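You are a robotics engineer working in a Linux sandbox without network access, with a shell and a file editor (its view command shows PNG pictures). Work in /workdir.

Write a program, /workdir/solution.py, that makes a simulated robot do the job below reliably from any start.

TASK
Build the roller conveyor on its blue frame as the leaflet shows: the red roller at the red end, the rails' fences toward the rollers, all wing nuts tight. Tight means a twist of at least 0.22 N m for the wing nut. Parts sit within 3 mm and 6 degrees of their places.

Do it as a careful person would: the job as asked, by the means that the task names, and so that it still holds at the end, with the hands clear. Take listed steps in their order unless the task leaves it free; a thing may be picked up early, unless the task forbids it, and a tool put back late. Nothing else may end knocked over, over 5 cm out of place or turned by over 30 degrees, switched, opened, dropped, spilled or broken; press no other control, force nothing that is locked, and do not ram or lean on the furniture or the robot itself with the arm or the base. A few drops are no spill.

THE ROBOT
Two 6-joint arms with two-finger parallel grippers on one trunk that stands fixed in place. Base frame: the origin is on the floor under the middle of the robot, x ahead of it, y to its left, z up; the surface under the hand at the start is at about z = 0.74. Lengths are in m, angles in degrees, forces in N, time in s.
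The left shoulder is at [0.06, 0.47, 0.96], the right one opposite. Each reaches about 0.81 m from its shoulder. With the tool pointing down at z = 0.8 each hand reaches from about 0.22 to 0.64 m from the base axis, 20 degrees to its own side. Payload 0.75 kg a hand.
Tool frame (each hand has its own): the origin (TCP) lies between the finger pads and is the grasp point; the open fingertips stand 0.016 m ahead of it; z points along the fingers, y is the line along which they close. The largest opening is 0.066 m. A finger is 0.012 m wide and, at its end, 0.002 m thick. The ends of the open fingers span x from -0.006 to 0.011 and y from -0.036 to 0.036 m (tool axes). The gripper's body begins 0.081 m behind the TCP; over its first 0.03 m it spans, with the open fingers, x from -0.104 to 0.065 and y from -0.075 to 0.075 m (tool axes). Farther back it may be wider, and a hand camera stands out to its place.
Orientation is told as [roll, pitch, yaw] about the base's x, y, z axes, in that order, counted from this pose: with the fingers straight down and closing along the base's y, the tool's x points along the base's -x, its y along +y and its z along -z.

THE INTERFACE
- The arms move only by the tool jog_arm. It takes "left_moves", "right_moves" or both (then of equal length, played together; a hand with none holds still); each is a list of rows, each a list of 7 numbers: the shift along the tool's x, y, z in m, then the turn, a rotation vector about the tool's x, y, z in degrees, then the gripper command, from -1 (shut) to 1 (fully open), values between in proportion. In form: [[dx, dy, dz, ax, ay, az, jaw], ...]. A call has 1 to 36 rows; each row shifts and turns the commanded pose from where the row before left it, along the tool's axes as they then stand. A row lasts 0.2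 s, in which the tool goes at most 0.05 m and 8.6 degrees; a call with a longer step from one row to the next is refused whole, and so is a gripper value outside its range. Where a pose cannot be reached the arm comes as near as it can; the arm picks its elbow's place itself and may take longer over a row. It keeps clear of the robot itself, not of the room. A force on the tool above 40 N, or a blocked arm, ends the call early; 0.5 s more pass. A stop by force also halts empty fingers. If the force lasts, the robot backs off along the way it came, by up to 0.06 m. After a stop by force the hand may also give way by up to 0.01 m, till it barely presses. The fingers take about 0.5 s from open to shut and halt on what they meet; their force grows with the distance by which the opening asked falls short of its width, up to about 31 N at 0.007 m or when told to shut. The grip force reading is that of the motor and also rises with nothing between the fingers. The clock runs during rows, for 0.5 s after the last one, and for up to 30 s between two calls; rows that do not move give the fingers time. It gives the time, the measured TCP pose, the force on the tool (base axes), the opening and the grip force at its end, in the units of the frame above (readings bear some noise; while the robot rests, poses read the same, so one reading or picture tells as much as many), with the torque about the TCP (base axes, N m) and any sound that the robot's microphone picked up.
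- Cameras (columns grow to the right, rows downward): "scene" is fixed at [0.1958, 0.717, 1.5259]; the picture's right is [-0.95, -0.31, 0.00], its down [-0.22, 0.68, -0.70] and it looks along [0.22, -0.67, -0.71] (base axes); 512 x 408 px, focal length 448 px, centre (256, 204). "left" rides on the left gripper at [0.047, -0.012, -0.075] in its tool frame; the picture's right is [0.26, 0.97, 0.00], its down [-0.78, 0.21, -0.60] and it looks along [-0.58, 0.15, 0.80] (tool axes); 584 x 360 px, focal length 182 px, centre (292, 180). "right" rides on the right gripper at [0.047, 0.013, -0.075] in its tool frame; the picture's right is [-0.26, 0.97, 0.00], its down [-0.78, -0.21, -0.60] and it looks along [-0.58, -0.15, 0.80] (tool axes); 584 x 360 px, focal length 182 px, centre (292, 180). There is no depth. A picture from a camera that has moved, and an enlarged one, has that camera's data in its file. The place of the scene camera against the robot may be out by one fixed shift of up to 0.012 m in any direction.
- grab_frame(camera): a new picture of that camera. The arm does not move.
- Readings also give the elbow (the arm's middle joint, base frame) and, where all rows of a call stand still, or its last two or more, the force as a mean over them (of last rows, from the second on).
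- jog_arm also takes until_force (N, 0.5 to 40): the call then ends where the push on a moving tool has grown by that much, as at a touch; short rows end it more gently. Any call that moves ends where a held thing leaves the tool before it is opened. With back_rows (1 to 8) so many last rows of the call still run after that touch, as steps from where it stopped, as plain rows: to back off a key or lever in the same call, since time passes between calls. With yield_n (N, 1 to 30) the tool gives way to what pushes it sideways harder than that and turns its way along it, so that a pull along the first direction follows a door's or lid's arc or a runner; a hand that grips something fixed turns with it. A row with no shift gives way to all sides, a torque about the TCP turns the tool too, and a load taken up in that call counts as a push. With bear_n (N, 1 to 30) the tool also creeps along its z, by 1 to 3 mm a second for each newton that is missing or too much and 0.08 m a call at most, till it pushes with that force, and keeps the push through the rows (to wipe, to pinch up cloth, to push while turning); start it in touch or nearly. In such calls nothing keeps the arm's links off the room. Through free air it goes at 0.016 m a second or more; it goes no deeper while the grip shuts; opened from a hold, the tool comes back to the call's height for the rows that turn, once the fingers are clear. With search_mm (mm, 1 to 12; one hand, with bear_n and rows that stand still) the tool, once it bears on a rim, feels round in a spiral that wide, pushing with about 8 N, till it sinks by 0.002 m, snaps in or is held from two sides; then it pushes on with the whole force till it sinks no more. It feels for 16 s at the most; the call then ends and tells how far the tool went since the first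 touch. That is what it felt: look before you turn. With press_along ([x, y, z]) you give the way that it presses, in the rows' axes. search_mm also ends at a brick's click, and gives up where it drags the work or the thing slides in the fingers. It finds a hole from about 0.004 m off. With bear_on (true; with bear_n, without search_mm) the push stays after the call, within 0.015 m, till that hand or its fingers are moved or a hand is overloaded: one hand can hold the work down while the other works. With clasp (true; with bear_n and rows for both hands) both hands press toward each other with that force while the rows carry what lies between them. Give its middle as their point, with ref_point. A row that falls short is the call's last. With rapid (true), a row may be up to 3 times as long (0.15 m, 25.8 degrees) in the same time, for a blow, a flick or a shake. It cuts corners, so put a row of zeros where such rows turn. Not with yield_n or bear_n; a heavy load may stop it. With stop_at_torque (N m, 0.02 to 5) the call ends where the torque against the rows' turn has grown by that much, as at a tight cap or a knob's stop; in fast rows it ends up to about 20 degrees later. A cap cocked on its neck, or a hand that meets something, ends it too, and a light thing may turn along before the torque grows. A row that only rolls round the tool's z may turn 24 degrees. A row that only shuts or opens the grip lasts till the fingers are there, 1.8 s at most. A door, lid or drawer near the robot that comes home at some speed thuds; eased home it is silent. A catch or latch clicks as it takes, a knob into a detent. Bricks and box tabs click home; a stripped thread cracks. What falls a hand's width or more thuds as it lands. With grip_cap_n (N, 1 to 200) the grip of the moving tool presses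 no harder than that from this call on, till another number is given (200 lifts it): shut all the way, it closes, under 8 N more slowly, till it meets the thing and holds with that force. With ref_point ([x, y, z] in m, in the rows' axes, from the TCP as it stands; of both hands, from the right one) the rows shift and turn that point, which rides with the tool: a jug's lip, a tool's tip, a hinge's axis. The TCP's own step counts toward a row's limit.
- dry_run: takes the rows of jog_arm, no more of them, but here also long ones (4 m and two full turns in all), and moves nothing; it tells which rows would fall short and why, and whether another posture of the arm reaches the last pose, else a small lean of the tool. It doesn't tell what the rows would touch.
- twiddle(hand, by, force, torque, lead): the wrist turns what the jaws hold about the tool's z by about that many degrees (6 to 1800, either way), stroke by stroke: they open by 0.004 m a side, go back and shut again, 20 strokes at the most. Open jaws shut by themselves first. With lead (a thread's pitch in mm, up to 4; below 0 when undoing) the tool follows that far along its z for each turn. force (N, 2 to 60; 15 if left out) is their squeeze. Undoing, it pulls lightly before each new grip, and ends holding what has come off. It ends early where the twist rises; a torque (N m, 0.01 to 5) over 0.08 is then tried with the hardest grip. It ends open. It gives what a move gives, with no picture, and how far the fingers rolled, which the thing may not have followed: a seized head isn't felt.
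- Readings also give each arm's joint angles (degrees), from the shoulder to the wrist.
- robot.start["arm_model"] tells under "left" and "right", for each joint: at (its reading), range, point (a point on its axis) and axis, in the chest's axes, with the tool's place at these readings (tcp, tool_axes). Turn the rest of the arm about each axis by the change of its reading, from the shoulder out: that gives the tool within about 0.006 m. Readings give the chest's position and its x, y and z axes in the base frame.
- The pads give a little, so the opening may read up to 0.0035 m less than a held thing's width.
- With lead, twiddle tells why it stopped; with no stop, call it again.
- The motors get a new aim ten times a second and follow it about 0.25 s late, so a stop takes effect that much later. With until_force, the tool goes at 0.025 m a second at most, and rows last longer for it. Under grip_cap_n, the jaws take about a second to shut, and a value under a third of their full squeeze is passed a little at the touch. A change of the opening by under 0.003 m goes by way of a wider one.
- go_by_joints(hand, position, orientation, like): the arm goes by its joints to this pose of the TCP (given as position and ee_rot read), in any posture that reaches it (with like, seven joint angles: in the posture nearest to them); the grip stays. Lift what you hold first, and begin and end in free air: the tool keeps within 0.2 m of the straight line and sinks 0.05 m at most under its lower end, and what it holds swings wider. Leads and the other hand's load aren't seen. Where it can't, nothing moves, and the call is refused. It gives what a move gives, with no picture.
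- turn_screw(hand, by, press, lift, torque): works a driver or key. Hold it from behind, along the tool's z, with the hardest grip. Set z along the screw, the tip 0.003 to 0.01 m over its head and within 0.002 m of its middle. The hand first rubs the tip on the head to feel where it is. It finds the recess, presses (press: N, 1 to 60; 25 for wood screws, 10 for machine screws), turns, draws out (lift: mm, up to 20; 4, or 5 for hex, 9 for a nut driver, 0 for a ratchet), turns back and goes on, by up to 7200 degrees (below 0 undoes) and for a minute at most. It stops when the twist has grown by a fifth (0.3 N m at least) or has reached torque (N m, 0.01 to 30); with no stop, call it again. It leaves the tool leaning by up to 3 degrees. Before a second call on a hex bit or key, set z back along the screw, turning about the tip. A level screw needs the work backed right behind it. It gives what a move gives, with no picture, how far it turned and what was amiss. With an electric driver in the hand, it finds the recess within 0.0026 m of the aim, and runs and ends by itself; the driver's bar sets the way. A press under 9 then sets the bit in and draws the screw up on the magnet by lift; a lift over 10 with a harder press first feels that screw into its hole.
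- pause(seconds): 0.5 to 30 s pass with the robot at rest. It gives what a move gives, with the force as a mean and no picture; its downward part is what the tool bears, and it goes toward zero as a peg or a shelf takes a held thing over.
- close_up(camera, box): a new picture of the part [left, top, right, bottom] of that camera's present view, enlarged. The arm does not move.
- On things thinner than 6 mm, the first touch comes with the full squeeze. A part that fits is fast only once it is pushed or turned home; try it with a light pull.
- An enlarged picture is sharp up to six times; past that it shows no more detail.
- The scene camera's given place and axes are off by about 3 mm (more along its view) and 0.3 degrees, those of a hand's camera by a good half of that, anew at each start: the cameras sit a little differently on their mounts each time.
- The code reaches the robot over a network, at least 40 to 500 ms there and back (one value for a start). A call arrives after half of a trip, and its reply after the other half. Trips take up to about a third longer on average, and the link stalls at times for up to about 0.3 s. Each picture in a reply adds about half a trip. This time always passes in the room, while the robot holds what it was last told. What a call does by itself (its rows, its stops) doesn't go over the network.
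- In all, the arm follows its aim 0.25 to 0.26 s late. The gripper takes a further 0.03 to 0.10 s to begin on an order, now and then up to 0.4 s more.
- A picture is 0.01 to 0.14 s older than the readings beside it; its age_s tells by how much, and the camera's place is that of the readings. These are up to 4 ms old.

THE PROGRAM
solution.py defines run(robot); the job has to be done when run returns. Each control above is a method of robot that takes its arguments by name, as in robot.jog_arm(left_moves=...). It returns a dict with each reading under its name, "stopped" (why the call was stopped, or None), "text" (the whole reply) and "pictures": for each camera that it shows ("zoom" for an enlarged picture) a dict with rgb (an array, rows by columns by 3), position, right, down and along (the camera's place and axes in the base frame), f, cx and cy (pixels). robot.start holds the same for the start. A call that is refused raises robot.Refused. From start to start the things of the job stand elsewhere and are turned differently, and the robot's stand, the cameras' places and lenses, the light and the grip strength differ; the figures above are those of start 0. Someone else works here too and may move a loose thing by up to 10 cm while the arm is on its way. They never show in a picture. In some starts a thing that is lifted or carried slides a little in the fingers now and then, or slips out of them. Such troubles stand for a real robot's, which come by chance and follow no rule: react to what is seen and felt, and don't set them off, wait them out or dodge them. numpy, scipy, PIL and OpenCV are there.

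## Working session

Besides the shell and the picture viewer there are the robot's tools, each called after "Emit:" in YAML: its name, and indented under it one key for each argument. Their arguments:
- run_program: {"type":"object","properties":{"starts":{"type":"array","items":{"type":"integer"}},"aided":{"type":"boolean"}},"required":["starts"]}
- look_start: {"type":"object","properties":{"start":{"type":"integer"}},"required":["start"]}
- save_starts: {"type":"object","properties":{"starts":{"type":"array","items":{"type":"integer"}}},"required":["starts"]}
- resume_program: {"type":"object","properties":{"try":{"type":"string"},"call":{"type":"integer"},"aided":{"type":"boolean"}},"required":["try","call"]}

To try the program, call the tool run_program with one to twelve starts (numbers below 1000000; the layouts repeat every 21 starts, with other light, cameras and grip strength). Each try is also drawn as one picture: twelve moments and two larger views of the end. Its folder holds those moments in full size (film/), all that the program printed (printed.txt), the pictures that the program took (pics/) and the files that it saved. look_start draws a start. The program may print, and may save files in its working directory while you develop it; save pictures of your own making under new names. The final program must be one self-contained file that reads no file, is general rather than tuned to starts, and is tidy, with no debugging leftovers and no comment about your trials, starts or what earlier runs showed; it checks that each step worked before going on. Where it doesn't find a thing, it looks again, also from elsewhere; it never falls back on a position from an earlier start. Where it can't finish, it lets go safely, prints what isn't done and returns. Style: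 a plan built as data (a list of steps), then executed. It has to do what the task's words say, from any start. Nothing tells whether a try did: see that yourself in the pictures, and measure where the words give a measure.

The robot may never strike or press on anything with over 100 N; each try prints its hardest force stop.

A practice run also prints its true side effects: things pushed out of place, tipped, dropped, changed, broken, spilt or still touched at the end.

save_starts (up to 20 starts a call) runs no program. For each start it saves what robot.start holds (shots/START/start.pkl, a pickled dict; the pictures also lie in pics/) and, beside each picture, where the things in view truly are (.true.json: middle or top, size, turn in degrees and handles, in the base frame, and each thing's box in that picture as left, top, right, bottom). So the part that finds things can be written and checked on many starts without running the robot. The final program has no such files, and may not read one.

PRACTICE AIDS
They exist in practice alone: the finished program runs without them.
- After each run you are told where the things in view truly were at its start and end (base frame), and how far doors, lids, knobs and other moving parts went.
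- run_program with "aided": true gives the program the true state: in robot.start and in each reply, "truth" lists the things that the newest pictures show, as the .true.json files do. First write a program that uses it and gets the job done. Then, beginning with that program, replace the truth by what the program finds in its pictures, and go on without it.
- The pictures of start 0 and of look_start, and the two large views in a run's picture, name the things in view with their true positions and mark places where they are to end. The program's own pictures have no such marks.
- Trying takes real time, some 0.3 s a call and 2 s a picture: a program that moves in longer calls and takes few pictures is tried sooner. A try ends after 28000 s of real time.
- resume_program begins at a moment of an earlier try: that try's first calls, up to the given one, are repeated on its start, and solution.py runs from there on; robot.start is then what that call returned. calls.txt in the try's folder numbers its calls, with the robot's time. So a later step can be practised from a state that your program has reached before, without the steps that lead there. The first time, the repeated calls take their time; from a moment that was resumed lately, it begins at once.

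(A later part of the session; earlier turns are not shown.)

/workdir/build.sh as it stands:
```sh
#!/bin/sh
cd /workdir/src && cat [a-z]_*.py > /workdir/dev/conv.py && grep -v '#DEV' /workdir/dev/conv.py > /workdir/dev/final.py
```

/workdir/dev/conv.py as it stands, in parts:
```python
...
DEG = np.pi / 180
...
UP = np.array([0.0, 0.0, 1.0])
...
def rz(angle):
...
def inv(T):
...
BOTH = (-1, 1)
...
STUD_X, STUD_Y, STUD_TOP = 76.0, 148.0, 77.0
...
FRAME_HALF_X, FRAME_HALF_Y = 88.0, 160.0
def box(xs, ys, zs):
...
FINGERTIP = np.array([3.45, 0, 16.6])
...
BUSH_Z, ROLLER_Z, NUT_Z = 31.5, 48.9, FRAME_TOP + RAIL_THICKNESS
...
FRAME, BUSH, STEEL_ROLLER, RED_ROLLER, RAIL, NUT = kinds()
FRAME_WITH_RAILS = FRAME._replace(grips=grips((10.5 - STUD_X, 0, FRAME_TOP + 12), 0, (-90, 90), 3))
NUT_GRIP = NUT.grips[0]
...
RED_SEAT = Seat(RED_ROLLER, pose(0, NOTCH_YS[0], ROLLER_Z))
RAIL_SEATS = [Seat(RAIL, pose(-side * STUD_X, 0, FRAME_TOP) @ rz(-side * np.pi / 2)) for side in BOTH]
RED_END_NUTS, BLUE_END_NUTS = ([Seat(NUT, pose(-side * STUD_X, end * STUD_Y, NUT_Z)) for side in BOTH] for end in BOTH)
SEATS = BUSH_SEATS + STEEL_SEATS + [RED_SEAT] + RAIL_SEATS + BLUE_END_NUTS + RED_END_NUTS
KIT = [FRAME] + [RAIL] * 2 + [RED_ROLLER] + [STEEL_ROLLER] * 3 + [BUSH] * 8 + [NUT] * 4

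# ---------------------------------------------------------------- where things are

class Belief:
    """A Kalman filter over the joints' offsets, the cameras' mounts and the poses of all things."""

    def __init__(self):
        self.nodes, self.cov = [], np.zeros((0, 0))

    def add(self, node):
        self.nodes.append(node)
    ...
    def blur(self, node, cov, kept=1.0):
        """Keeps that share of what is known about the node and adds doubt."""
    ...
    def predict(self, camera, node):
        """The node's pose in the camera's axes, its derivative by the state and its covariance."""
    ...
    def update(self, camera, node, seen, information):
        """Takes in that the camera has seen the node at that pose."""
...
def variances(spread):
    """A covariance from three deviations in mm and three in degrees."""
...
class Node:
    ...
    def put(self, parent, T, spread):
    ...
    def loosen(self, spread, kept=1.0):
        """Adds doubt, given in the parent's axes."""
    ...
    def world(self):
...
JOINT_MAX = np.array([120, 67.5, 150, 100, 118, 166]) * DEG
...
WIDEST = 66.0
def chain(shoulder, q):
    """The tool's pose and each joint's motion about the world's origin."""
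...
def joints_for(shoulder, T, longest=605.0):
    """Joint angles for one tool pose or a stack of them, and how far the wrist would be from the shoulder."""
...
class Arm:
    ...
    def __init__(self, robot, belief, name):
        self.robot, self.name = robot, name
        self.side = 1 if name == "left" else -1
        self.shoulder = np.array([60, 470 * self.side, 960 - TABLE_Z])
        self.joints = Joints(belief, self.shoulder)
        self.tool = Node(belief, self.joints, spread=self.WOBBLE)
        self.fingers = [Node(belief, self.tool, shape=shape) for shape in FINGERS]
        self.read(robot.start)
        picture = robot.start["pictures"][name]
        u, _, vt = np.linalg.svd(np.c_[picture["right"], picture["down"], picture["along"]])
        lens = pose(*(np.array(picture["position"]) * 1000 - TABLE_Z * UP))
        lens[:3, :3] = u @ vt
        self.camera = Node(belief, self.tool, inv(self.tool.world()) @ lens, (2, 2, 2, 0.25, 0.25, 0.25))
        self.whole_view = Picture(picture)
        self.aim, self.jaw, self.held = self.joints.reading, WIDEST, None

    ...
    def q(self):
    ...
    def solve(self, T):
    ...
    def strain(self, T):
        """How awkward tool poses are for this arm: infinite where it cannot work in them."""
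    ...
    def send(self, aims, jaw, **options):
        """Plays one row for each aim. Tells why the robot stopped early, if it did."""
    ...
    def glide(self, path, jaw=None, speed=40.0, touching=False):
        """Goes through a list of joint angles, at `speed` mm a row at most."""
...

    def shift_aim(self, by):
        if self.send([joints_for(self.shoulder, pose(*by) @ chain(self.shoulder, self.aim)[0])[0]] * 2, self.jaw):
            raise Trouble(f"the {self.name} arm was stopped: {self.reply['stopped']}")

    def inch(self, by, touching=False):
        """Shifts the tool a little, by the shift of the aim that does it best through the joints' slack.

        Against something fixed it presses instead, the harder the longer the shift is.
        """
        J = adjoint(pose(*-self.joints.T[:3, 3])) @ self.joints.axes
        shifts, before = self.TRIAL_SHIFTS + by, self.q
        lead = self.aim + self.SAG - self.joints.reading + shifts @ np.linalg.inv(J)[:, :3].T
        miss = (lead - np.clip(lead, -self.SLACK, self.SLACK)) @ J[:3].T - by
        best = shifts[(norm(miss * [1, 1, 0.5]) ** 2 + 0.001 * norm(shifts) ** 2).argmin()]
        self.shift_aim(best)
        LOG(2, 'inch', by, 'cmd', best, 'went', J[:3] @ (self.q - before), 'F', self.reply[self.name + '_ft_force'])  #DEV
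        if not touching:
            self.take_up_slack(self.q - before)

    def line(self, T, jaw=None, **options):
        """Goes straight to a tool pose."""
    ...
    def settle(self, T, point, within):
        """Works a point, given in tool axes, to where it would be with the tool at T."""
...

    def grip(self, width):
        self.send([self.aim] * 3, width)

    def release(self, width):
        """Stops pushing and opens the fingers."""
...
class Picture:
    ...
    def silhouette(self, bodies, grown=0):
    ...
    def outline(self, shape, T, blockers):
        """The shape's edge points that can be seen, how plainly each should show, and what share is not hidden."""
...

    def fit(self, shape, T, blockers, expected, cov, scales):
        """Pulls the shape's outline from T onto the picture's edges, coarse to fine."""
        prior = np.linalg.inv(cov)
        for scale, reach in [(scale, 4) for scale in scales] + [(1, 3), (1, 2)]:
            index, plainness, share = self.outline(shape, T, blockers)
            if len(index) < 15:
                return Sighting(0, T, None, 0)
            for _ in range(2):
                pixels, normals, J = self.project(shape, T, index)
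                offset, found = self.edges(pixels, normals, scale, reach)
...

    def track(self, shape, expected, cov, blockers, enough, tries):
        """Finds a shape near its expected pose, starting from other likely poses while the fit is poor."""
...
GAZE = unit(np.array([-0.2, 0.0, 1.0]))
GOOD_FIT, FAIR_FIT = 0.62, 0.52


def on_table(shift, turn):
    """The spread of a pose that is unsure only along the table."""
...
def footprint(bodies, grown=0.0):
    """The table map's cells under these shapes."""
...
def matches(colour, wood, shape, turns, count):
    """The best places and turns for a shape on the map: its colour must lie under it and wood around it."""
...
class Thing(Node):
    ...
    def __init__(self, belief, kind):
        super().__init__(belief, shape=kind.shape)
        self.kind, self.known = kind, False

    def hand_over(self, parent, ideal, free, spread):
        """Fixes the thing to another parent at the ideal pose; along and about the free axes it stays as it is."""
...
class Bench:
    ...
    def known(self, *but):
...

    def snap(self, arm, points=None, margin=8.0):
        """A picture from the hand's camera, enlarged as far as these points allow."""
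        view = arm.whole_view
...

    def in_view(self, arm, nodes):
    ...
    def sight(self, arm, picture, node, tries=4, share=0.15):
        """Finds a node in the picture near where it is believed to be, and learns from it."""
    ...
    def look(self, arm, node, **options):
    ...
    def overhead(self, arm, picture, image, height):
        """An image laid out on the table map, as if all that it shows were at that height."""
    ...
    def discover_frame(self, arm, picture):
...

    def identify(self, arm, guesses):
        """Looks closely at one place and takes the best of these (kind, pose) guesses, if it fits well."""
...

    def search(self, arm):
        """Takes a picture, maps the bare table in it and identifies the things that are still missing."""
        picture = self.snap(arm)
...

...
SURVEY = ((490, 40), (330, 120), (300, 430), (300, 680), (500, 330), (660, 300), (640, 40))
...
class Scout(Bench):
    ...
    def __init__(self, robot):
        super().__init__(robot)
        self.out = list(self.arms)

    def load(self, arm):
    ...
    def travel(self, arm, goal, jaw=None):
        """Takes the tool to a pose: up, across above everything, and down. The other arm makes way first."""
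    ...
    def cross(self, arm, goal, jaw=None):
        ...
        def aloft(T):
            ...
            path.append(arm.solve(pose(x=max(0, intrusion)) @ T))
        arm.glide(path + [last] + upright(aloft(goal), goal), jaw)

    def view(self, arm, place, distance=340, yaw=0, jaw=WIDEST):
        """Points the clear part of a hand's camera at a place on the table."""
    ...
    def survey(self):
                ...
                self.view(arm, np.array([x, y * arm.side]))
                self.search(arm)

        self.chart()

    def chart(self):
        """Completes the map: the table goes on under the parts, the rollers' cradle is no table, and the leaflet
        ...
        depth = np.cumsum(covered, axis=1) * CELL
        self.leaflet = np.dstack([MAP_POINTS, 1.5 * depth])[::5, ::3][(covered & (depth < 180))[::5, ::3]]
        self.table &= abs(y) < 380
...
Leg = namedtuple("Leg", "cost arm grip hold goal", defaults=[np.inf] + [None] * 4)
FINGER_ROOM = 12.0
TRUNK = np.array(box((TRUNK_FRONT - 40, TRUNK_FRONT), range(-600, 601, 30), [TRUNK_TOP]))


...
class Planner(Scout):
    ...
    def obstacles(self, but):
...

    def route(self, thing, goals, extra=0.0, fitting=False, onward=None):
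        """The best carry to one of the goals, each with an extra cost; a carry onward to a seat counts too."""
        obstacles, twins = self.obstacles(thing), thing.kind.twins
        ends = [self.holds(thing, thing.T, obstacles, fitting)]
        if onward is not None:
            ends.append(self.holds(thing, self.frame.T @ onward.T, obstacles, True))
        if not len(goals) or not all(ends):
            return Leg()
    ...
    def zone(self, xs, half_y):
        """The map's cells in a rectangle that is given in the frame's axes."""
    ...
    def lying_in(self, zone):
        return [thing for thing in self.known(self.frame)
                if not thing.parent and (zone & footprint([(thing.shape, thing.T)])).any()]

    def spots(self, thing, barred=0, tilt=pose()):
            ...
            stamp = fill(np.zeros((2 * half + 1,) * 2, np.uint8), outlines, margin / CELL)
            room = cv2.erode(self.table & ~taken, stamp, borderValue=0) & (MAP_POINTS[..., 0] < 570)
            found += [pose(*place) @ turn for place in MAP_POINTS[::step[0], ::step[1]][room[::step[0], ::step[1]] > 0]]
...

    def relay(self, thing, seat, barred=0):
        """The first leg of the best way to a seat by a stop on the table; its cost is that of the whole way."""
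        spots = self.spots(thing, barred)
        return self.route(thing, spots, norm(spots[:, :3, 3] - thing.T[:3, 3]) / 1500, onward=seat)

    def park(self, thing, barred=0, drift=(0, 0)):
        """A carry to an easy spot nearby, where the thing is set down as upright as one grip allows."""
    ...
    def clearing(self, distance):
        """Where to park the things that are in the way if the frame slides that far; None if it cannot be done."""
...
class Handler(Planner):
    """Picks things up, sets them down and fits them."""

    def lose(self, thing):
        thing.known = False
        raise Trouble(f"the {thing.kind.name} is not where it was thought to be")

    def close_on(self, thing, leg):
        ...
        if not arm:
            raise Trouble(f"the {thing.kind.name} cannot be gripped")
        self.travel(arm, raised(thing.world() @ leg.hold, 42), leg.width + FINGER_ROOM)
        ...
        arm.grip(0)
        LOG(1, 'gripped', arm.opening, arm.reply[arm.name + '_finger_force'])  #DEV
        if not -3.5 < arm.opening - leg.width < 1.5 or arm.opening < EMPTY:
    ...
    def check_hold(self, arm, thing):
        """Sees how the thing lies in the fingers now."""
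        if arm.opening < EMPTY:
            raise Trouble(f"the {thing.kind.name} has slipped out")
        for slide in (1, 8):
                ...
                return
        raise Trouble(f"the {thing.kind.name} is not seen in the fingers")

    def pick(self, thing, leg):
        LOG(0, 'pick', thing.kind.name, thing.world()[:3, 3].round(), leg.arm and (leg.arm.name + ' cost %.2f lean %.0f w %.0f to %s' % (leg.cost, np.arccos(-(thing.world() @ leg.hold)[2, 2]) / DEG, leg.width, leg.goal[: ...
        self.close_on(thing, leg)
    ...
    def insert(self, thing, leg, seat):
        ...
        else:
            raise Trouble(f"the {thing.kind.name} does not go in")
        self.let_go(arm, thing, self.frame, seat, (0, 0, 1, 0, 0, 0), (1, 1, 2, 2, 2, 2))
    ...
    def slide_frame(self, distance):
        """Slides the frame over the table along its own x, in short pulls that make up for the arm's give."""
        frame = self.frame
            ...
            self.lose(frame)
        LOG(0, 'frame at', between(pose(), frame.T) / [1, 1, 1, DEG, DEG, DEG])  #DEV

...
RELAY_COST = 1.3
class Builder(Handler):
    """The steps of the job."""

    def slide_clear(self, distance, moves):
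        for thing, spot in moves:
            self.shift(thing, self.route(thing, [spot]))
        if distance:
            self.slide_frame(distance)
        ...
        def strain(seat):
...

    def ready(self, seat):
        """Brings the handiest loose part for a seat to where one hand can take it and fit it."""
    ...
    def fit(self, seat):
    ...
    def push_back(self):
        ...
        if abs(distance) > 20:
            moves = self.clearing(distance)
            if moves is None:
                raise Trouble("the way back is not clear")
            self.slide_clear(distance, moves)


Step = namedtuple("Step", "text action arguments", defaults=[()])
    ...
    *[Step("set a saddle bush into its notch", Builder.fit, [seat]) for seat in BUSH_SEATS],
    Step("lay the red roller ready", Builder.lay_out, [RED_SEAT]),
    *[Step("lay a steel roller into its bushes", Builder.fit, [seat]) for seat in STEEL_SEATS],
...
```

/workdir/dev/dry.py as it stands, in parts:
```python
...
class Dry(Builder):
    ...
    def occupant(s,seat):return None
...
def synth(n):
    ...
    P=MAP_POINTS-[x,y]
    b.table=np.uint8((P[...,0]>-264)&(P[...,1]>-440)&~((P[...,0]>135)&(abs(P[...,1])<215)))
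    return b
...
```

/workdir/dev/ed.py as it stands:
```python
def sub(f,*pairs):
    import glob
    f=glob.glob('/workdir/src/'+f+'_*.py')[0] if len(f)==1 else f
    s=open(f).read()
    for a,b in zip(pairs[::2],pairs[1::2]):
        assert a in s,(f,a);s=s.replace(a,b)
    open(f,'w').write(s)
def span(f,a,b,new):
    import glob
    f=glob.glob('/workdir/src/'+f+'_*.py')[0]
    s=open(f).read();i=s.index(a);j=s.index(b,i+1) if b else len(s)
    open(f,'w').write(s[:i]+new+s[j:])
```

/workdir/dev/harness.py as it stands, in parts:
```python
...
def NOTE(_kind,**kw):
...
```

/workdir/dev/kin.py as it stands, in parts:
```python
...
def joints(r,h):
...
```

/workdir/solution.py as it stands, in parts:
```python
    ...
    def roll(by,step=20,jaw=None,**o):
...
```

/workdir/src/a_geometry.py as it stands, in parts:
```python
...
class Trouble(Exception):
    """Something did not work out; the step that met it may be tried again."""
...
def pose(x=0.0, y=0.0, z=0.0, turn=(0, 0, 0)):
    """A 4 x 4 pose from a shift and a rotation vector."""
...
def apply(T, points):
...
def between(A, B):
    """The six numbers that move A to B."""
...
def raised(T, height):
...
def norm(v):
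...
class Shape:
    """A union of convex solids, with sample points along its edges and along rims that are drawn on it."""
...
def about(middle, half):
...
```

```bash
cd /workdir && export OMP_NUM_THREADS=1 OPENBLAS_NUM_THREADS=1 && cat > src/i_hands.py <<'E'


# ---------------------------------------------------------------- handling

EMPTY = 1.0
HOVER = 42.0
SLIDE_IN_HAND = np.array([0.4, 0.15, 0.4, 0.6, 1.2, 0.6])
NUT_PITCH, PAST_WINGS = 1.5, 46.0
TIGHT = 0.48  # N m as read; the reading holds up to about 0.15 N m of the joints' own friction


class Handler(Planner):
    """Picks things up, sets them down and fits them."""

    def lose(self, thing):
        thing.known = False
        raise Trouble(f"the {thing.kind.name} is not where it was thought to be")

    def reach_round(self, thing, leg, opening):
        """Brings the open fingers round a thing."""
        arm = leg.arm
        self.travel(arm, raised(thing.world() @ leg.hold, HOVER), opening)
        if not self.look(arm, thing, share=0.03):
            self.lose(thing)
        arm.settle(raised(thing.world() @ leg.hold, HOVER), FINGERTIP, (2.5, 2.5, 15))
        arm.line(raised(thing.world() @ leg.hold, 1))
        self.look(arm, thing, share=0.03)
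        arm.settle(thing.world() @ leg.hold, FINGERTIP, (1, 1, 1.5))

    def close_on(self, thing, leg):
        if not leg.arm:
            raise Trouble(f"the {thing.kind.name} cannot be gripped")
        self.reach_round(thing, leg, leg.grip.span + FINGER_ROOM)
        leg.arm.grip(0)
        LOG(1, 'gripped', leg.arm.opening, leg.arm.reply[leg.arm.name + '_finger_force'])  #DEV
        if not max(EMPTY, leg.grip.width - 3.5) < leg.arm.opening < leg.grip.span + 1.5:
            leg.arm.release(leg.grip.span + FINGER_ROOM)
            self.lose(thing)

    def see_hold(self, arm, thing):
        """Sees how the thing lies in the fingers now."""
        if arm.opening < EMPTY:
            raise Trouble(f"the {thing.kind.name} has slipped out")
        for slide in (1, 8):
            thing.loosen(slide * SLIDE_IN_HAND)
            if self.look(arm, thing, tries=4 + slide, share=0.03):
                return True
        return False

    def check_hold(self, arm, thing):
        if not self.see_hold(arm, thing):
            raise Trouble(f"the {thing.kind.name} is not seen in the fingers")

    def check_frame(self, arm):
        """Sees exactly where the frame is, by itself and by the large parts on it."""
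        self.frame.loosen(on_table(0.5, 0.2))
        picture = self.snap(arm)
        marks = [self.frame] + [thing for thing in self.known() if thing.parent is self.frame and thing.shape.radius > 50]
        return any([self.sight(arm, picture, mark, 1, 0.01) for mark in marks])

    def pick(self, thing, leg):
        LOG(0, 'pick', thing.kind.name, thing.world()[:3, 3].round(), leg.arm and (leg.arm.name + ' cost %.2f lean %.0f w %.0f to %s' % (leg.cost, np.arccos(-(thing.world() @ leg.hold)[2, 2]) / DEG, leg.grip.width, leg.goal[:3, 3].round())))  #DEV
        self.close_on(thing, leg)
        thing.origin = thing.world()
        thing.hand_over(leg.arm.tool, inv(leg.hold), (1, 0, 1, 0, 1, 0), (0.6, 0.4, 1, 2, 3, 1.5))
        self.belief.blur(thing, variances((0, 0, 0, 0, 0, leg.grip.spin)))
        leg.arm.line(raised(leg.arm.tool.world(), 30))
        self.see_hold(leg.arm, thing)

    def let_go(self, arm, thing, parent, ideal, free, spread):
        thing.hand_over(parent, ideal, free, spread)
        arm.release(arm.opening + FINGER_ROOM)
        arm.line(raised(arm.tool.world(), HOVER))
        if not self.look(arm, thing):
            self.lose(thing)

    def set_down(self, arm, thing, goal):
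        self.travel(arm, raised(goal @ inv(thing.T), 35))
        self.see_hold(arm, thing)
        arm.line(raised(goal @ inv(thing.T), 3))
        arm.inch(UP * (goal[2, 3] - thing.world()[2, 3] - 2.5), touching=True)
        self.let_go(arm, thing, None, goal, (1, 1, 0, 0, 0, 1), on_table(1.5, 2))

    def shift(self, thing, leg):
        self.pick(thing, leg)
        self.set_down(leg.arm, thing, leg.goal)

    def lower_into(self, arm, thing, seat):
        """Lines the held thing up over a place in the frame and lowers it till it bears there."""
        def goal(height):
            return raised(self.frame.T @ seat, thing.kind.entry + height) @ inv(thing.T)

        def miss():
            return (self.frame.T @ seat - thing.world())[:3, 3]

        self.travel(arm, goal(16))
        for _ in range(5):
            for height, within in ((9, (1.5, 1.5, 4)), (4.5, (0.5, 0.5, 3))):
                self.check_hold(arm, thing)
                if not self.check_frame(arm) and height == 9:
                    arm.line(goal(120))
                    if not self.look(arm, self.frame, share=0.03):
                        self.lose(self.frame)
                    arm.line(goal(height))
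                if norm(between(arm.tool.world(), goal(0))[3:]) > 0.7 * DEG:
                    arm.line(goal(height))
                arm.settle(goal(height), thing.T[:3, 3], within)
            for _ in range(8):
                before = miss()
                arm.inch(np.maximum(before - 4 * UP, -8), touching=True)
                LOG(1, 'down', miss(), between(arm.tool.world(), goal(0))[3:] / DEG, arm.reply[arm.name + '_ft_force'])  #DEV
                if miss()[2] - before[2] < 1:
                    break
            self.check_hold(arm, thing)
            if miss()[2] > -1.8:
                return
            LOG(0, 'BLOCKED', miss())  #DEV
            arm.line(raised(arm.tool.world(), thing.kind.entry + 9 + miss()[2]))
        raise Trouble(f"the {thing.kind.name} does not go in")

    def insert(self, thing, leg):
        seat = self.nearest_seat(thing.kind, leg.goal)
        self.lower_into(leg.arm, thing, seat)
        self.let_go(leg.arm, thing, self.frame, seat, (0, 0, 1, 0, 0, 0), (1, 1, 2, 2, 2, 2))
        LOG(0, 'fitted', thing.kind.name, between(seat, thing.T) / [1, 1, 1, DEG, DEG, DEG])  #DEV
        if not seated(thing.kind, thing.T, seat):
            self.lose(thing)

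    def start_nut(self, nut, leg):
        """Sets the held nut on its stud, turns it onto the thread and tries it with a light pull."""
        arm, top = leg.arm, self.nearest_seat(NUT, leg.goal)
        top = raised(top, STUD_TOP - NUT.entry - NUT_Z)
        self.lower_into(arm, nut, top @ rz(arm.solve(self.frame.T @ top @ inv(nut.T))[5] + 145 * DEG))
        arm.roll(290 * DEG)
        self.check_hold(arm, nut)
        height = nut.world()[2, 3]
        arm.inch(3 * UP, touching=True)
        LOG(0, 'started', (inv(self.frame.T) @ nut.world() - top)[:3, 3], 'rose', nut.world()[2, 3] - height, arm.reply[arm.name + '_ft_force'], 'in tool', nut.T[:3, 3])  #DEV
        if nut.world()[2, 3] > max(height + 1.5, top[2, 3] + 1):
            raise Trouble("the wing nut has not taken the thread")
        nut.hand_over(self.frame, top, (0, 0, 1, 0, 0, 1), (0.1, 0.1, 1, 0.5, 0.5, 6))
        arm.release(PAST_WINGS)

    def tighten(self, nut):
        """Runs a nut down by half turns, with the fingers on its hub between the wings, and pulls it tight."""
        def grips_of(arm):
            holds = [twin @ NUT_GRIP.T for twin in NUT.twins]
            return min(holds, key=lambda hold: abs(arm.solve(nut.world() @ hold)[5] + 70 * DEG))

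        arm = min(self.arms, key=lambda arm: arm.strain(nut.world() @ grips_of(arm)) - 2 * (arm in self.out))
        if norm(arm.tool.world()[:3, 3] - nut.world()[:3, 3]) > 30:
            self.reach_round(nut, Leg(0, arm, NUT_GRIP, grips_of(arm)), PAST_WINGS)
        for stroke in range(36):
            arm.roll(arm.solve(nut.world() @ grips_of(arm))[5] - arm.q[5], 23)
            if stroke % 3 == 0:
                self.see_nut(arm, nut)
                arm.roll(arm.solve(nut.world() @ grips_of(arm))[5] - arm.q[5], 23)
                arm.settle(nut.world() @ grips_of(arm), FINGERTIP, (1, 1, 1.2))
            arm.grip(0)
            if not 12 < arm.opening < 19:
                arm.release(PAST_WINGS)
                self.lose(nut)
            before = arm.q[5]
            tight = arm.roll(min(np.pi, 150 * DEG - before), stop_at_torque=0.2) and self.pull_tight(arm)
            nut.T = raised(nut.T, (before - arm.q[5]) / (2 * np.pi) * NUT_PITCH) @ rz(before - arm.q[5] + 15 * DEG * tight)
            LOG(1, 'stroke', nut.T[2, 3], arm.twist(), arm.opening, arm.reply[arm.name + '_ft_force'])  #DEV
            arm.release(PAST_WINGS)
            if tight:
                self.see_nut(arm, nut)
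                arm.line(raised(arm.tool.world(), HOVER))
                LOG(0, 'tight', stroke, nut.T[2, 3])  #DEV
                if nut.T[2, 3] < NUT_Z + 1.2:
                    return
                raise Trouble("the wing nut is stiff before it is down")
        raise Trouble("the wing nut does not get tight")

    def see_nut(self, arm, nut):
        self.check_frame(arm)
        nut.loosen((0, 0, 0.7, 0, 0, 8))
        if not self.look(arm, nut, tries=8):
            self.lose(nut)

    def pull_tight(self, arm):
        """Turns on in small steps; tells whether the twist has stood above the mark twice running."""
        twists = [0]
        for _ in range(16):
            if min(twists[-2:]) > TIGHT or arm.q[5] > JOINT_MAX[5]:
                break
            arm.roll((0.7 if twists[-1] > TIGHT else 2.5) * DEG)
            twists.append(arm.twist())
        LOG(0, 'twists', np.array(twists))  #DEV
        return min(twists[-2:]) > TIGHT

    def slide_frame(self, distance):
        """Slides the frame over the table along its own x, in short pulls that make up for the arm's give."""
        frame = self.frame
        frame.kind = FRAME_WITH_RAILS if all(map(self.occupant, RAIL_SEATS)) else FRAME
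        leg = self.route(frame, [frame.T @ pose(x=distance)])
        self.close_on(frame, leg)
        arm, start, way = leg.arm, leg.arm.tool.world(), frame.T[:3, 0] * np.sign(distance)
        LOG(0, 'slide', distance, arm.name, leg.cost)  #DEV

        def gone():
            return apply(arm.tool.world(), FINGERTIP) - apply(start, FINGERTIP)

        try:
            for _ in range(int(abs(distance) / 4) + 12):
                if gone() @ way > abs(distance) - 2:
                    break
                twisted = (start[:3, :3] @ between(start, arm.tool.world())[3:])[2]
                arm.shift_aim(way * min(gone() @ way + 8, abs(distance)) - gone(), -0.7 * twisted)
                LOG(1, 'slid', gone(), arm.reply[arm.name + '_ft_force'], between(start, arm.tool.world())[3:] / DEG, arm.opening)  #DEV
            else:
                raise Trouble("the frame does not slide")
        finally:
            frame.put(None, pose(*gone()[:2]) @ frame.T, on_table(4, 3))
            arm.release(leg.grip.span + FINGER_ROOM)
            arm.line(raised(arm.tool.world(), 60))
            self.view(arm, frame.T[:2, 3], 300)
            frame.known = self.look(arm, frame, tries=12, share=0.03)
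        if not frame.known:
            self.lose(frame)
        LOG(0, 'frame at', between(pose(), frame.T) / [1, 1, 1, DEG, DEG, DEG])  #DEV

    def recover(self):
        """Empties the hands and finds whatever has got lost."""
        for arm, thing in product(self.arms, self.known()):
            if thing.parent is arm.tool and arm.opening < EMPTY:
                thing.put(None, thing.world(), 0)
                thing.known = False
                arm.grip(FINGER_ROOM)
            elif thing.parent is arm.tool:
                self.set_down(arm, thing, thing.origin)
        for thing in self.things:
            while not thing.known:
                self.find(thing)
E
python - <<'E'
import sys;sys.path.insert(0,'dev')
from ed import *
sub('d','''    def shift_aim(self, by):
        if self.send([joints_for(self.shoulder, pose(*by) @ chain(self.shoulder, self.aim)[0])[0]] * 2, self.jaw):
''','''    def shift_aim(self, by, yaw=0.0):
        T = chain(self.shoulder, self.aim)[0]
        if self.send([joints_for(self.shoulder, pose(*by) @ T @ pose(turn=yaw * T[2, :3]))[0]] * 2, self.jaw):
''','''    def grip(self, width):
        self.send([self.aim] * 3, width)
''','''    def roll(self, angle, degrees_a_row=15, **options):
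        """Turns the last joint alone. Tells whether it was stopped."""
        count = int(abs(angle) / (degrees_a_row * DEG)) + 1
        return bool(self.send(list(np.linspace(self.aim, self.aim + np.eye(6)[5] * angle, count + 1)[1:]), self.jaw, **options))

    def twist(self):
        """The torque against a clockwise turn of a hand that points down, in N m."""
        return self.reply[self.name + "_moment"][2]

    def grip(self, width):
        self.send([self.aim] * 3, width)
''','self.aim, self.jaw, self.held = self.joints.reading, WIDEST, None','self.aim, self.jaw = self.joints.reading, WIDEST')
sub('b','''KIT = [FRAME] + [RAIL] * 2 + [RED_ROLLER] + [STEEL_ROLLER] * 3 + [BUSH] * 8 + [NUT] * 4
''','''KIT = [FRAME] + [RAIL] * 2 + [RED_ROLLER] + [STEEL_ROLLER] * 3 + [BUSH] * 8 + [NUT] * 4


def seated(kind, T, seat):
    """Whether a part at T sits in that place. A nut may be anywhere on its stud, and a roller turned about its axle."""
    T = inv(seat) @ T
    if kind is NUT:
        return norm(T[:2, 3]) < 2 and abs(T[2, 3]) < STUD_TOP - NUT_Z and T[2, 2] > 0.99
    upright = T[2, 2] > np.cos(5 * DEG) or kind.shape is RED_ROLLER.shape
    return norm(T[:3, 3]) < 2.7 and upright and max((T @ twin)[0, 0] for twin in kind.twins) > np.cos(5 * DEG)
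''')
sub('f','self.kind, self.known = kind, False','self.kind, self.known, self.origin = kind, False, None',
'''    def snap(self''','''    def occupant(self, seat):
        return next((thing for thing in self.known() if thing.kind is seat.kind and thing.parent is self.frame
                     and norm(thing.T[:2, 3] - seat.T[:2, 3]) < 10), None)

    def nearest_seat(self, kind, T):
        """The pose in the frame's axes of the place for this kind that is most like T."""
        return min((seat.T @ twin for seat in SEATS if seat.kind is kind for twin in kind.twins),
                   key=lambda seat: norm(between(self.frame.T @ seat, T) * [1, 1, 1, 100, 100, 100]))

    def snap(self''')
span('f','    def identify(self',None,'''    def identify(self, arm, guesses, askew=False):
        """Looks closely at one place and takes the best of these (kind, pose) guesses, if it fits well."""
        picture = self.snap(arm, np.vstack([apply(T, kind.shape.corners) for kind, T in guesses]), 15)
        blockers, trials = self.blockers(arm, None), []
        for kind, T in guesses:
            self.probe.put(None, T, on_table(6, 8))
            expected, _, cov = self.belief.predict(arm.camera, self.probe)
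            seen = picture.track(kind.shape, expected, cov, blockers, 1, 1)
            trials.append(Trial(seen.quality, seen, kind, T, on_table(20, 30)))
        for trial in sorted(trials, key=lambda trial: trial.score)[-3 - 4 * askew:]:
            shape = trial.kind.shape
            seen = picture.track(shape, trial.seen.T, variances((2, 2, 1, 1, 1, 3)), blockers, 0.85, 6)
            trials.append(trial._replace(score=seen.quality, seen=seen))
            if askew:
                spread = (4, 4, 4) + (min(12, 15 / shape.radius / DEG),) * 3
                seen = picture.track(shape, seen.T, variances(spread), blockers, 0.85, 8)
                trials.append(Trial(seen.quality - 0.1, seen, trial.kind, arm.camera.world() @ seen.T, spread))
        best = max(trials, key=lambda trial: trial.score * (trial.seen.share > PLAIN_VIEW[askew]))
        LOG(1, 'identify', best.kind.name, best.T[:3, 3], 'up', best.T[2, :3], np.array(sorted(t.score for t in trials)[-3:]), 'sh', best.seen.share, 'other', max([t.score for t in trials if t.kind is not best.kind or abs(t.T[2, :3] @ best.T[2, :3]) < .8] + [0]), len(guesses))  #DEV
        NOTE('fit', tag='identify ' + best.kind.name, kind=best.kind.name, T=best.seen.T, quality=best.score, blockers=blockers)  #DEV
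        if best.score > GOOD_FIT and best.seen.share > PLAIN_VIEW[askew] and self.missing(best.kind):
            thing = self.missing(best.kind)[0]
            thing.put(None, best.T, best.spread)
            self.belief.update(arm.camera, thing, best.seen.T, best.seen.information)
            thing.known, seat = True, self.nearest_seat(thing.kind, thing.T)
            if seated(thing.kind, inv(self.frame.T) @ thing.T, seat):
                thing.hand_over(self.frame, seat, (0, 0, 1, 0, 0, 1), 0.5)

    def search(self, arm, askew=False):
        """Takes a picture, maps the bare table in it and identifies the things that are still missing.

        With `askew` these may lie any way up, and on or against other things.
        """
        picture = self.snap(arm)
        self.sight(arm, picture, self.frame, tries=1, share=0.3)
        colours = picture.colours()
        open_view = 1 - picture.silhouette(self.in_view(arm, arm.fingers), 4)
        explained = picture.silhouette(self.in_view(arm, self.known()), 4)
        for alike in ((RAIL,), (RED_ROLLER,), (STEEL_ROLLER,), (BUSH, NUT)):
            first, wanted = alike[0], sum(len(self.missing(kind)) for kind in alike)
            if not wanted:
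                continue
            similar = [thing for thing in self.known() if thing.kind.colour == first.colour or not askew]
            unexplained = colours[first.colour] * open_view * (1 - picture.silhouette(self.in_view(arm, similar), 4))
            height = apply(first.rests[0], first.shape.middle)[2]
            colour, ground = (self.overhead(arm, picture, image, height)
                              for image in (unexplained, np.maximum(colours["wood"], askew * explained * (1 - unexplained))))
            turns = [pose()] if first is BUSH else [rz(yaw * DEG) for yaw in range(0, 180, 4)]
            for T in matches(colour, ground, first.shape, turns, wanted + 2):
                share = arm.whole_view.outline(first.shape, inv(arm.camera.world()) @ T @ first.rests[0], self.blockers(arm, None))[2]
                if any(map(self.missing, alike)) and share > PLAIN_VIEW[askew]:
                    self.identify(arm, self.guesses(arm, alike, raised(T, height), askew), askew)
        return self.overhead(arm, picture, colours["wood"] * open_view, 0) > 0.5

    def guesses(self, arm, alike, middle, askew):
        """The ways in which a part may lie if its middle shows at that point."""
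        eye = arm.camera.world()[:3, 3]
        ray = middle[:3, 3] - eye
        over_frame = (abs(apply(inv(self.frame.T), middle[:3, 3])[:2]) < (FRAME_HALF_X + 30, FRAME_HALF_Y + 30)).all()
        found = []
        for kind, lift in product(alike, (0, 27, 55) if askew and over_frame else [0]):
            for rest in kind.rests if askew else kind.rests[:1]:
                small = range(0, 180, 15) if abs(rest[2, 2]) > 0.99 else range(0, 360, 20)
                for yaw in small if kind.shape.radius < 50 else (-3, 0, 3, 177, 180, 183):
                    T = rz(yaw * DEG + between(pose(), middle)[5]) @ raised(rest, lift)
                    x, y, z = apply(T, kind.shape.middle)
                    found.append((kind, pose(*(eye + ray * (z - eye[2]) / ray[2])[:2] - (x, y)) @ T))
        return found
''')
sub('f','GOOD_FIT, FAIR_FIT = 0.62, 0.52\n','GOOD_FIT, FAIR_FIT = 0.62, 0.52\nPLAIN_VIEW = {False: 0.7, True: 0.4}\nTrial = namedtuple("Trial", "score seen kind T spread")\n',
'"""Takes a picture, maps the bare table in it and identifies the things that are still missing.','"""Takes a picture, identifies the things that are still missing and returns where it shows bare table.')
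sub('g','''                self.search(arm)

        self.chart()
''','''                self.table |= self.search(arm)
        for thing in self.things:
            while not thing.known:
                self.find(thing)
        self.home = self.frame.T[:3, 3]
        self.chart()

    def find(self, thing):
        """Looks for a thing around the place where it was last, from several sides, and then all over the bench."""
        last, missing = thing.world()[:2, 3], len(self.missing(thing.kind))
        around = [(last, 240, 0), (last, 240, 80), (last, 340, -70), (last, 200, -30)] if last.any() else []
        everywhere = [(np.array([x, y * side]), 300, yaw) for yaw in (30, -50) for side in BOTH for x, y in SURVEY]
        for place, distance, yaw in around + everywhere:
            arm = min(self.arms, key=lambda arm: norm(arm.shoulder[:2] - place) - 150 * (arm in self.out))
            self.view(arm, place, distance, yaw)
            if thing is self.frame:
                self.discover_frame(arm, self.snap(arm))
            else:
                self.search_seats(arm, thing.kind, place)
                self.search(arm, askew=True)
            if len(self.missing(thing.kind)) < missing:
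                return
        raise Trouble(f"a {thing.kind.name} is not found")

    def search_seats(self, arm, kind, place):
        """Looks whether a missing part has landed in one of its places near here."""
        turns = [pose(z=z) @ rz(yaw * DEG) for z in (0, 5, 10) for yaw in range(0, 180, 15)] if kind is NUT else [pose()]
        for seat in SEATS:
            T = self.frame.T @ seat.T
            if seat.kind is kind and self.missing(kind) and not self.occupant(seat) and norm(T[:2, 3] - place) < 40:
                self.identify(arm, [(kind, T @ turn) for turn in turns], askew=True)
''','self.out = list(self.arms)\n','self.out, self.home = list(self.arms), None\n',
'''        arm.glide(path + [last] + upright(aloft(goal), goal), jaw)''','''        laden = any(thing.parent is arm.tool for thing in self.known())
        arm.glide(path + [last] + upright(aloft(goal), goal), jaw, 20 if laden else 40)''')
sub('h','fitting=False, onward=None):','fitting=False, onward=None):','''        if onward is not None:
            ends.append(self.holds(thing, self.frame.T @ onward.T, obstacles, True))
''','''        if onward is not None:
            ends.append(onward)
''','each with an extra cost; a carry onward to a seat counts too.','each with an extra cost; taking it on from there by one of the onward holds counts too.',
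'''        return [thing for thing in self.known(self.frame)
                if not thing.parent and (zone & footprint([(thing.shape, thing.T)])).any()]
''','''        return [thing for thing in self.known(self.frame) if not thing.parent
                and (zone & footprint([(RAIL_BERTH if thing.kind is RAIL else thing.shape, thing.T)])).any()]
''','''    def relay(self, thing, seat, barred=0):
        """The first leg of the best way to a seat by a stop on the table; its cost is that of the whole way."""''','''    def relay(self, thing, onward, barred=0):
        """A carry to a spot from which one of these holds can take the thing on; its cost is that of the whole way."""''','onward=seat)','onward=onward)','MAP_POINTS[..., 0] < 570','MAP_POINTS[..., 0] < 620',
'FINGER_ROOM = 12.0\n','FINGER_ROOM = 12.0\nRAIL_BERTH = Shape(RAIL.shape.solids + [box(about(0, 25), about(10.5, 16), (0, 30))], 30)\n')
sub('g','1.5 * depth])','1.5 * depth - 20])')
span('j','    def ready(self','    def fit(self','''    def loose(self, kind):
        return [thing for thing in self.known() if thing.kind is kind and not thing.parent]

    def ready(self, seat):
        """Brings the handiest loose part for a seat to where one hand can take it and fit it."""
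        for _ in range(5):
            goal = self.frame.T @ seat.T
            inside = [thing for thing in self.lying_in(self.zone(about(0, FRAME_HALF_X), FRAME_HALF_Y)) if thing.kind is seat.kind]
            legs = {thing: self.route(thing, [goal], fitting=True) for thing in inside or self.loose(seat.kind)}
            thing = min(legs, key=lambda thing: (legs[thing].cost, norm(thing.T[:3, 3] - goal[:3, 3])))
            leg = Leg()
            if legs[thing].cost > RELAY_COST:
                leg = self.relay(thing, self.holds(thing, goal, self.obstacles(thing), True))
            if legs[thing].cost < leg.cost + RELAY_COST:
                return thing, legs[thing]
            self.shift(thing, leg if leg.arm else self.park(thing))
        raise Trouble(f"no {seat.kind.name} can be brought to its place")

    def pass_over(self, thing, arm):
        """Gets a part to where that arm can take it for fitting, beside the lane in which the frame slides."""
        lane = self.zone(about(0, 400), FRAME_HALF_Y + 6)
        onward = [Leg(0, arm, grip, grip.T) for grip in thing.kind.grips if grip.fitting]
        for _ in range(5):
            if thing not in self.lying_in(lane) and any(
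                    leg.arm is arm for leg in self.holds(thing, thing.T, self.obstacles(thing), True)):
                return
            leg = self.relay(thing, onward, lane)
            if leg.cost > 2 * RELAY_COST and thing not in self.lying_in(lane):
                leg = self.relay(thing, onward)
            self.shift(thing, leg if leg.arm else self.park(thing))
        raise Trouble(f"the {thing.kind.name} cannot be passed to the {arm.name} hand")

    def share_out(self):
        """Passes parts from hand to hand while the frame's inside, which both hands reach, is still free."""
        right, left = self.arms
        for nut in sorted(self.loose(NUT), key=lambda nut: norm(nut.T[:2, 3] - right.shoulder[:2]))[len(RED_END_NUTS):]:
            self.pass_over(nut, left)
        for roller in self.loose(RED_ROLLER):
            if self.route(roller, [self.frame.T @ RED_SEAT.T], fitting=True).cost > 2.5 + self.variety:
                self.pass_over(roller, right)
        self.slide_clear(0, self.clearing(0))

''')
sub('j','''    def slide_clear(self, distance, moves):
''','''    def slide_clear(self, distance, moves):
        if moves is None:
            raise Trouble("the frame's way cannot be cleared")
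''','''            moves = self.clearing(distance)
            if moves is None:
                raise Trouble("the way back is not clear")
            self.slide_clear(distance, moves)
''','''            self.slide_clear(distance, self.clearing(distance))
''','Step("lay the red roller ready", Builder.lay_out, [RED_SEAT])','Step("lay the other parts ready for the hands that will fit them", Builder.share_out)')
sub('dev/dry.py','(P[...,0]>135)','(P[...,0]>max([135]+[t.T[0,3]-x+25 for t in b.known() if abs(t.T[1,3]-y)<235]))')
E
./build.sh; (python dev/dry.py 0 1 2 3 4 5 6 7 8 9 > /tmp/d1.txt 2>&1 &) ; timeout 560 python dev/dry.py 19 12 10 11 13 14 15 16 17 18 > /tmp/d2.txt 2>&1; sleep 10; cat /tmp/d1.txt /tmp/d2.txt
```

```text
0 12s  raL0* raL0* <-88 c0.1> buR0 buR15 buR10 buR5* buL20 buR20 buR10* buL5 buR20* buL10 buR5* buL5 nuR10* nuL0* nuR10* nuL0* roL0/5 roL0 roL0 roL10/14 raL10 raL0 nuL0 nuL0 <-56 c0.0> nuR0 nuR0 <144 c0.1>
1 13s  raL0* <-72 c0.1> buR0 buR20 buR15 buR20* buL20 buR25 buR20* buL15 buR0* buL20 buR30!* buL20 nuR5* nuL5* nuR15* nuL10* roL5/7 roL0 roL0 roL10/14 raL15 raL0 nuL0 nuL0 <-88 c0.0> nuR0 nuR0 <160 c0.1>
2 6s  raL0* <-80 c0.0> buR0 buR20 buR10 buR0* buL20 buR25 TROUBLE no grip saddle bush [655. -37.]
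3 5s  raL0* <-64 c0.1> buR0 buR20 buR15 TROUBLE no grip saddle bush [645. -82.]
4 13s  raL0* raL0* <-88 c0.1> buR0 buR20 buR15 buR10* buL20 buR10* buL10 buR10* buL10 buR10* buL15 buR15* buL10 nuR20* nuL5* nuR25* nuL0* roL0/5 roL0 roL5/0 roL10/14 raL10 raL0 nuL0 nuL0 <-96 c0.0> nuR0 nuR0 <184 c0.1>
5 12s  raR0* <-80 c0.5> buR0 buR5 buR0 buR15 buR5 buR30 buR20 buR15* buL20 nuR5* nuL5* nuR20* nuL5* roL10/14* roR18/10* roL15/21 roL5/16 roL7/5 roR0 raR20 raR0 <-48 c0.0> nuL0 nuL15* nuL0 nuR0 nuR0 <128 c0.7>
6 14s  raR0* <-56 c0.3> buR0 buR5 buR0 buR15 buR5 buR30 buR20 buR20* buL20 nuR5* nuL5* nuR5* nuL5* roL10/14* roR18/15* roL20/25 roL5/16 roL10/5 roR0 raR25 raR0 <-56 c0.0> nuL0 nuL0 nuR0 nuR0 <112 c0.4>
7 13s  raL0* raR0* <-120 c0.4> buR0 buR0 buR0 buR5 buR15 buR25* buL15 buR15* buL0 buR35* buR5* buL5 nuR5* nuL0* nuR5* nuL0* roL5* roR7/5* roL5/16 roL0/5 roL5/0 roR0 raR15 raL0 nuL0 nuL0 nuR0 nuR0 <120 c0.5>
8 28s  raL0* <-72 c0.0> buR10 buL15 buR0* buL0 buL20 buR15* buL0 buR20* buL0 buR5* buL0 buR0* buL0 nuR0* nuR10* roL0 roL0 roL0 roL0 raL0 raL0 nuL0 nuL0 <-88 c0.0> nuR0 nuR15* nuR0 <160 c0.0>
9 12s  raR0* <-48 c0.2> buR0 buR5 buR0 buR15 buR5 buR30 buR20 buR25* buL20 nuR10* nuL5* nuR15* nuL10* roL15/21* roR10* roL25/29 roL10/18 roL5/7 roR0 raR20 raR0 <-72 c0.0> nuL0 nuL0 nuR0 nuR0 <120 c0.3>
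19 21s  nuR10* raL0* raL20* <-120 c1.3> buR0 buR10 buR0 buR20 buR15 buR10* buL20 buR10* buL15 buR10* buL10 nuR10* nuL10* nuR20* nuL5* roL5/16 roL0/5 roL10/0 roL20/25 raL20 raR10 nuL0 nuL0 nuR0 nuR0 <120 c1.5>
12 11s  raR0* raL20* <-120 c1.3> buR0 buR5 buR0 buR15 buR5 buR30 buR25 buR20* buL15 nuR5* nuL5* nuR5* nuL5* roL10/14* roR18/10* roL15/21 roL11/14 roL18/10 roR0 raR20 raL10 <-48 c0.0> nuL0 nuL0 nuR0 nuR0 <168 c1.5>
10 10s  raL5* raR0* <-120 c0.3> buR0 buR0 buR0 buR5 buR0 buR15 buR10 buR35!* buR10* buL5 nuR10* nuL5* nuR15* nuL0* roL5/11* roR7/5* roL10/18 roL0/10 roL0 roR0 raR10 raL5 nuL0 nuL0 nuR0 nuR0 <120 c0.4>
11 9s  raL5* raL5* <-120 c0.1> buR0 buR10 buR5 buR20 buR15 buL45* buL5 buR20* buL0 buR20* buL0 nuR5* nuL0* nuR5* nuL0* roL0/5 roL0 roL0 roL10/14 raL5 raL5 nuL0 nuL0 nuR0 nuR0 <120 c0.1>
13 5s  raR0* <-64 c0.2> buR0 buR5 buR0 buR15 buR5 buR25 TROUBLE no grip saddle bush [ 644. -110.]
14 14s  raL0* raR0* <-120 c0.2> buR0 buR0 buR0 buR5 buR5 buR20 buR20 buR30 nuR0* nuL0* nuR0* nuL0* roL5/7* roR7/5* roL10/18 roL0/5 roL7/5 roR0 raR0 raL0 nuL0 nuL0 nuR0 nuR0 <120 c0.3>
15 16s  buR0* raR0* raL0* <-120 c0.5> buR0 buR0 buR0 buR10 buR0 buR20 buR15 buR25* buL5 nuR0* nuL0* nuR10* nuL5* roL5/7* roR11/5* roL10/18 roL0/5 roL10/0 roR0 raR15 raL5 nuL0 nuL0 nuR0 nuR0 <120 c0.6>
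16 11s  raL0* <-48 c0.0> buR10 buR35 buR20 buL20 buR0* buL5 buR10* buL10 buR0* buL5 buR25* buL10 nuR0* nuL10* nuR0* nuL10* roL0/5 roL0 roL0 roL10/14 raL10 raL0 nuL0 nuL0 <-144 c0.0> nuR0 nuR0 <192 c0.0>
17 14s  raL0* <-72 c0.0> buR5 buR30 buR20 buR0* buL20 buR10* buL10 buR0* buL20 buR0* buL20 buR35* buL15 nuR10* nuL5* nuR10* nuL0* roL0/5 roL0 roL0 roL10/14 raL10 raL0 nuL0 nuL0 <-128 c0.0> nuR0 nuR0 <200 c0.0>
18 17s  buL0* raL0* raL0* <-120 c0.0> buR0 buR15 buR5 buL10 buR20 buR5* buL5 buR5* buL0 buR5* buL0 nuR5* nuL0* nuR20* nuL0* roL0 roL0 roL10/0 roL5/11 raL0 raL0 nuL0 nuL0 nuR0 nuR0 <120 c0.0>
```

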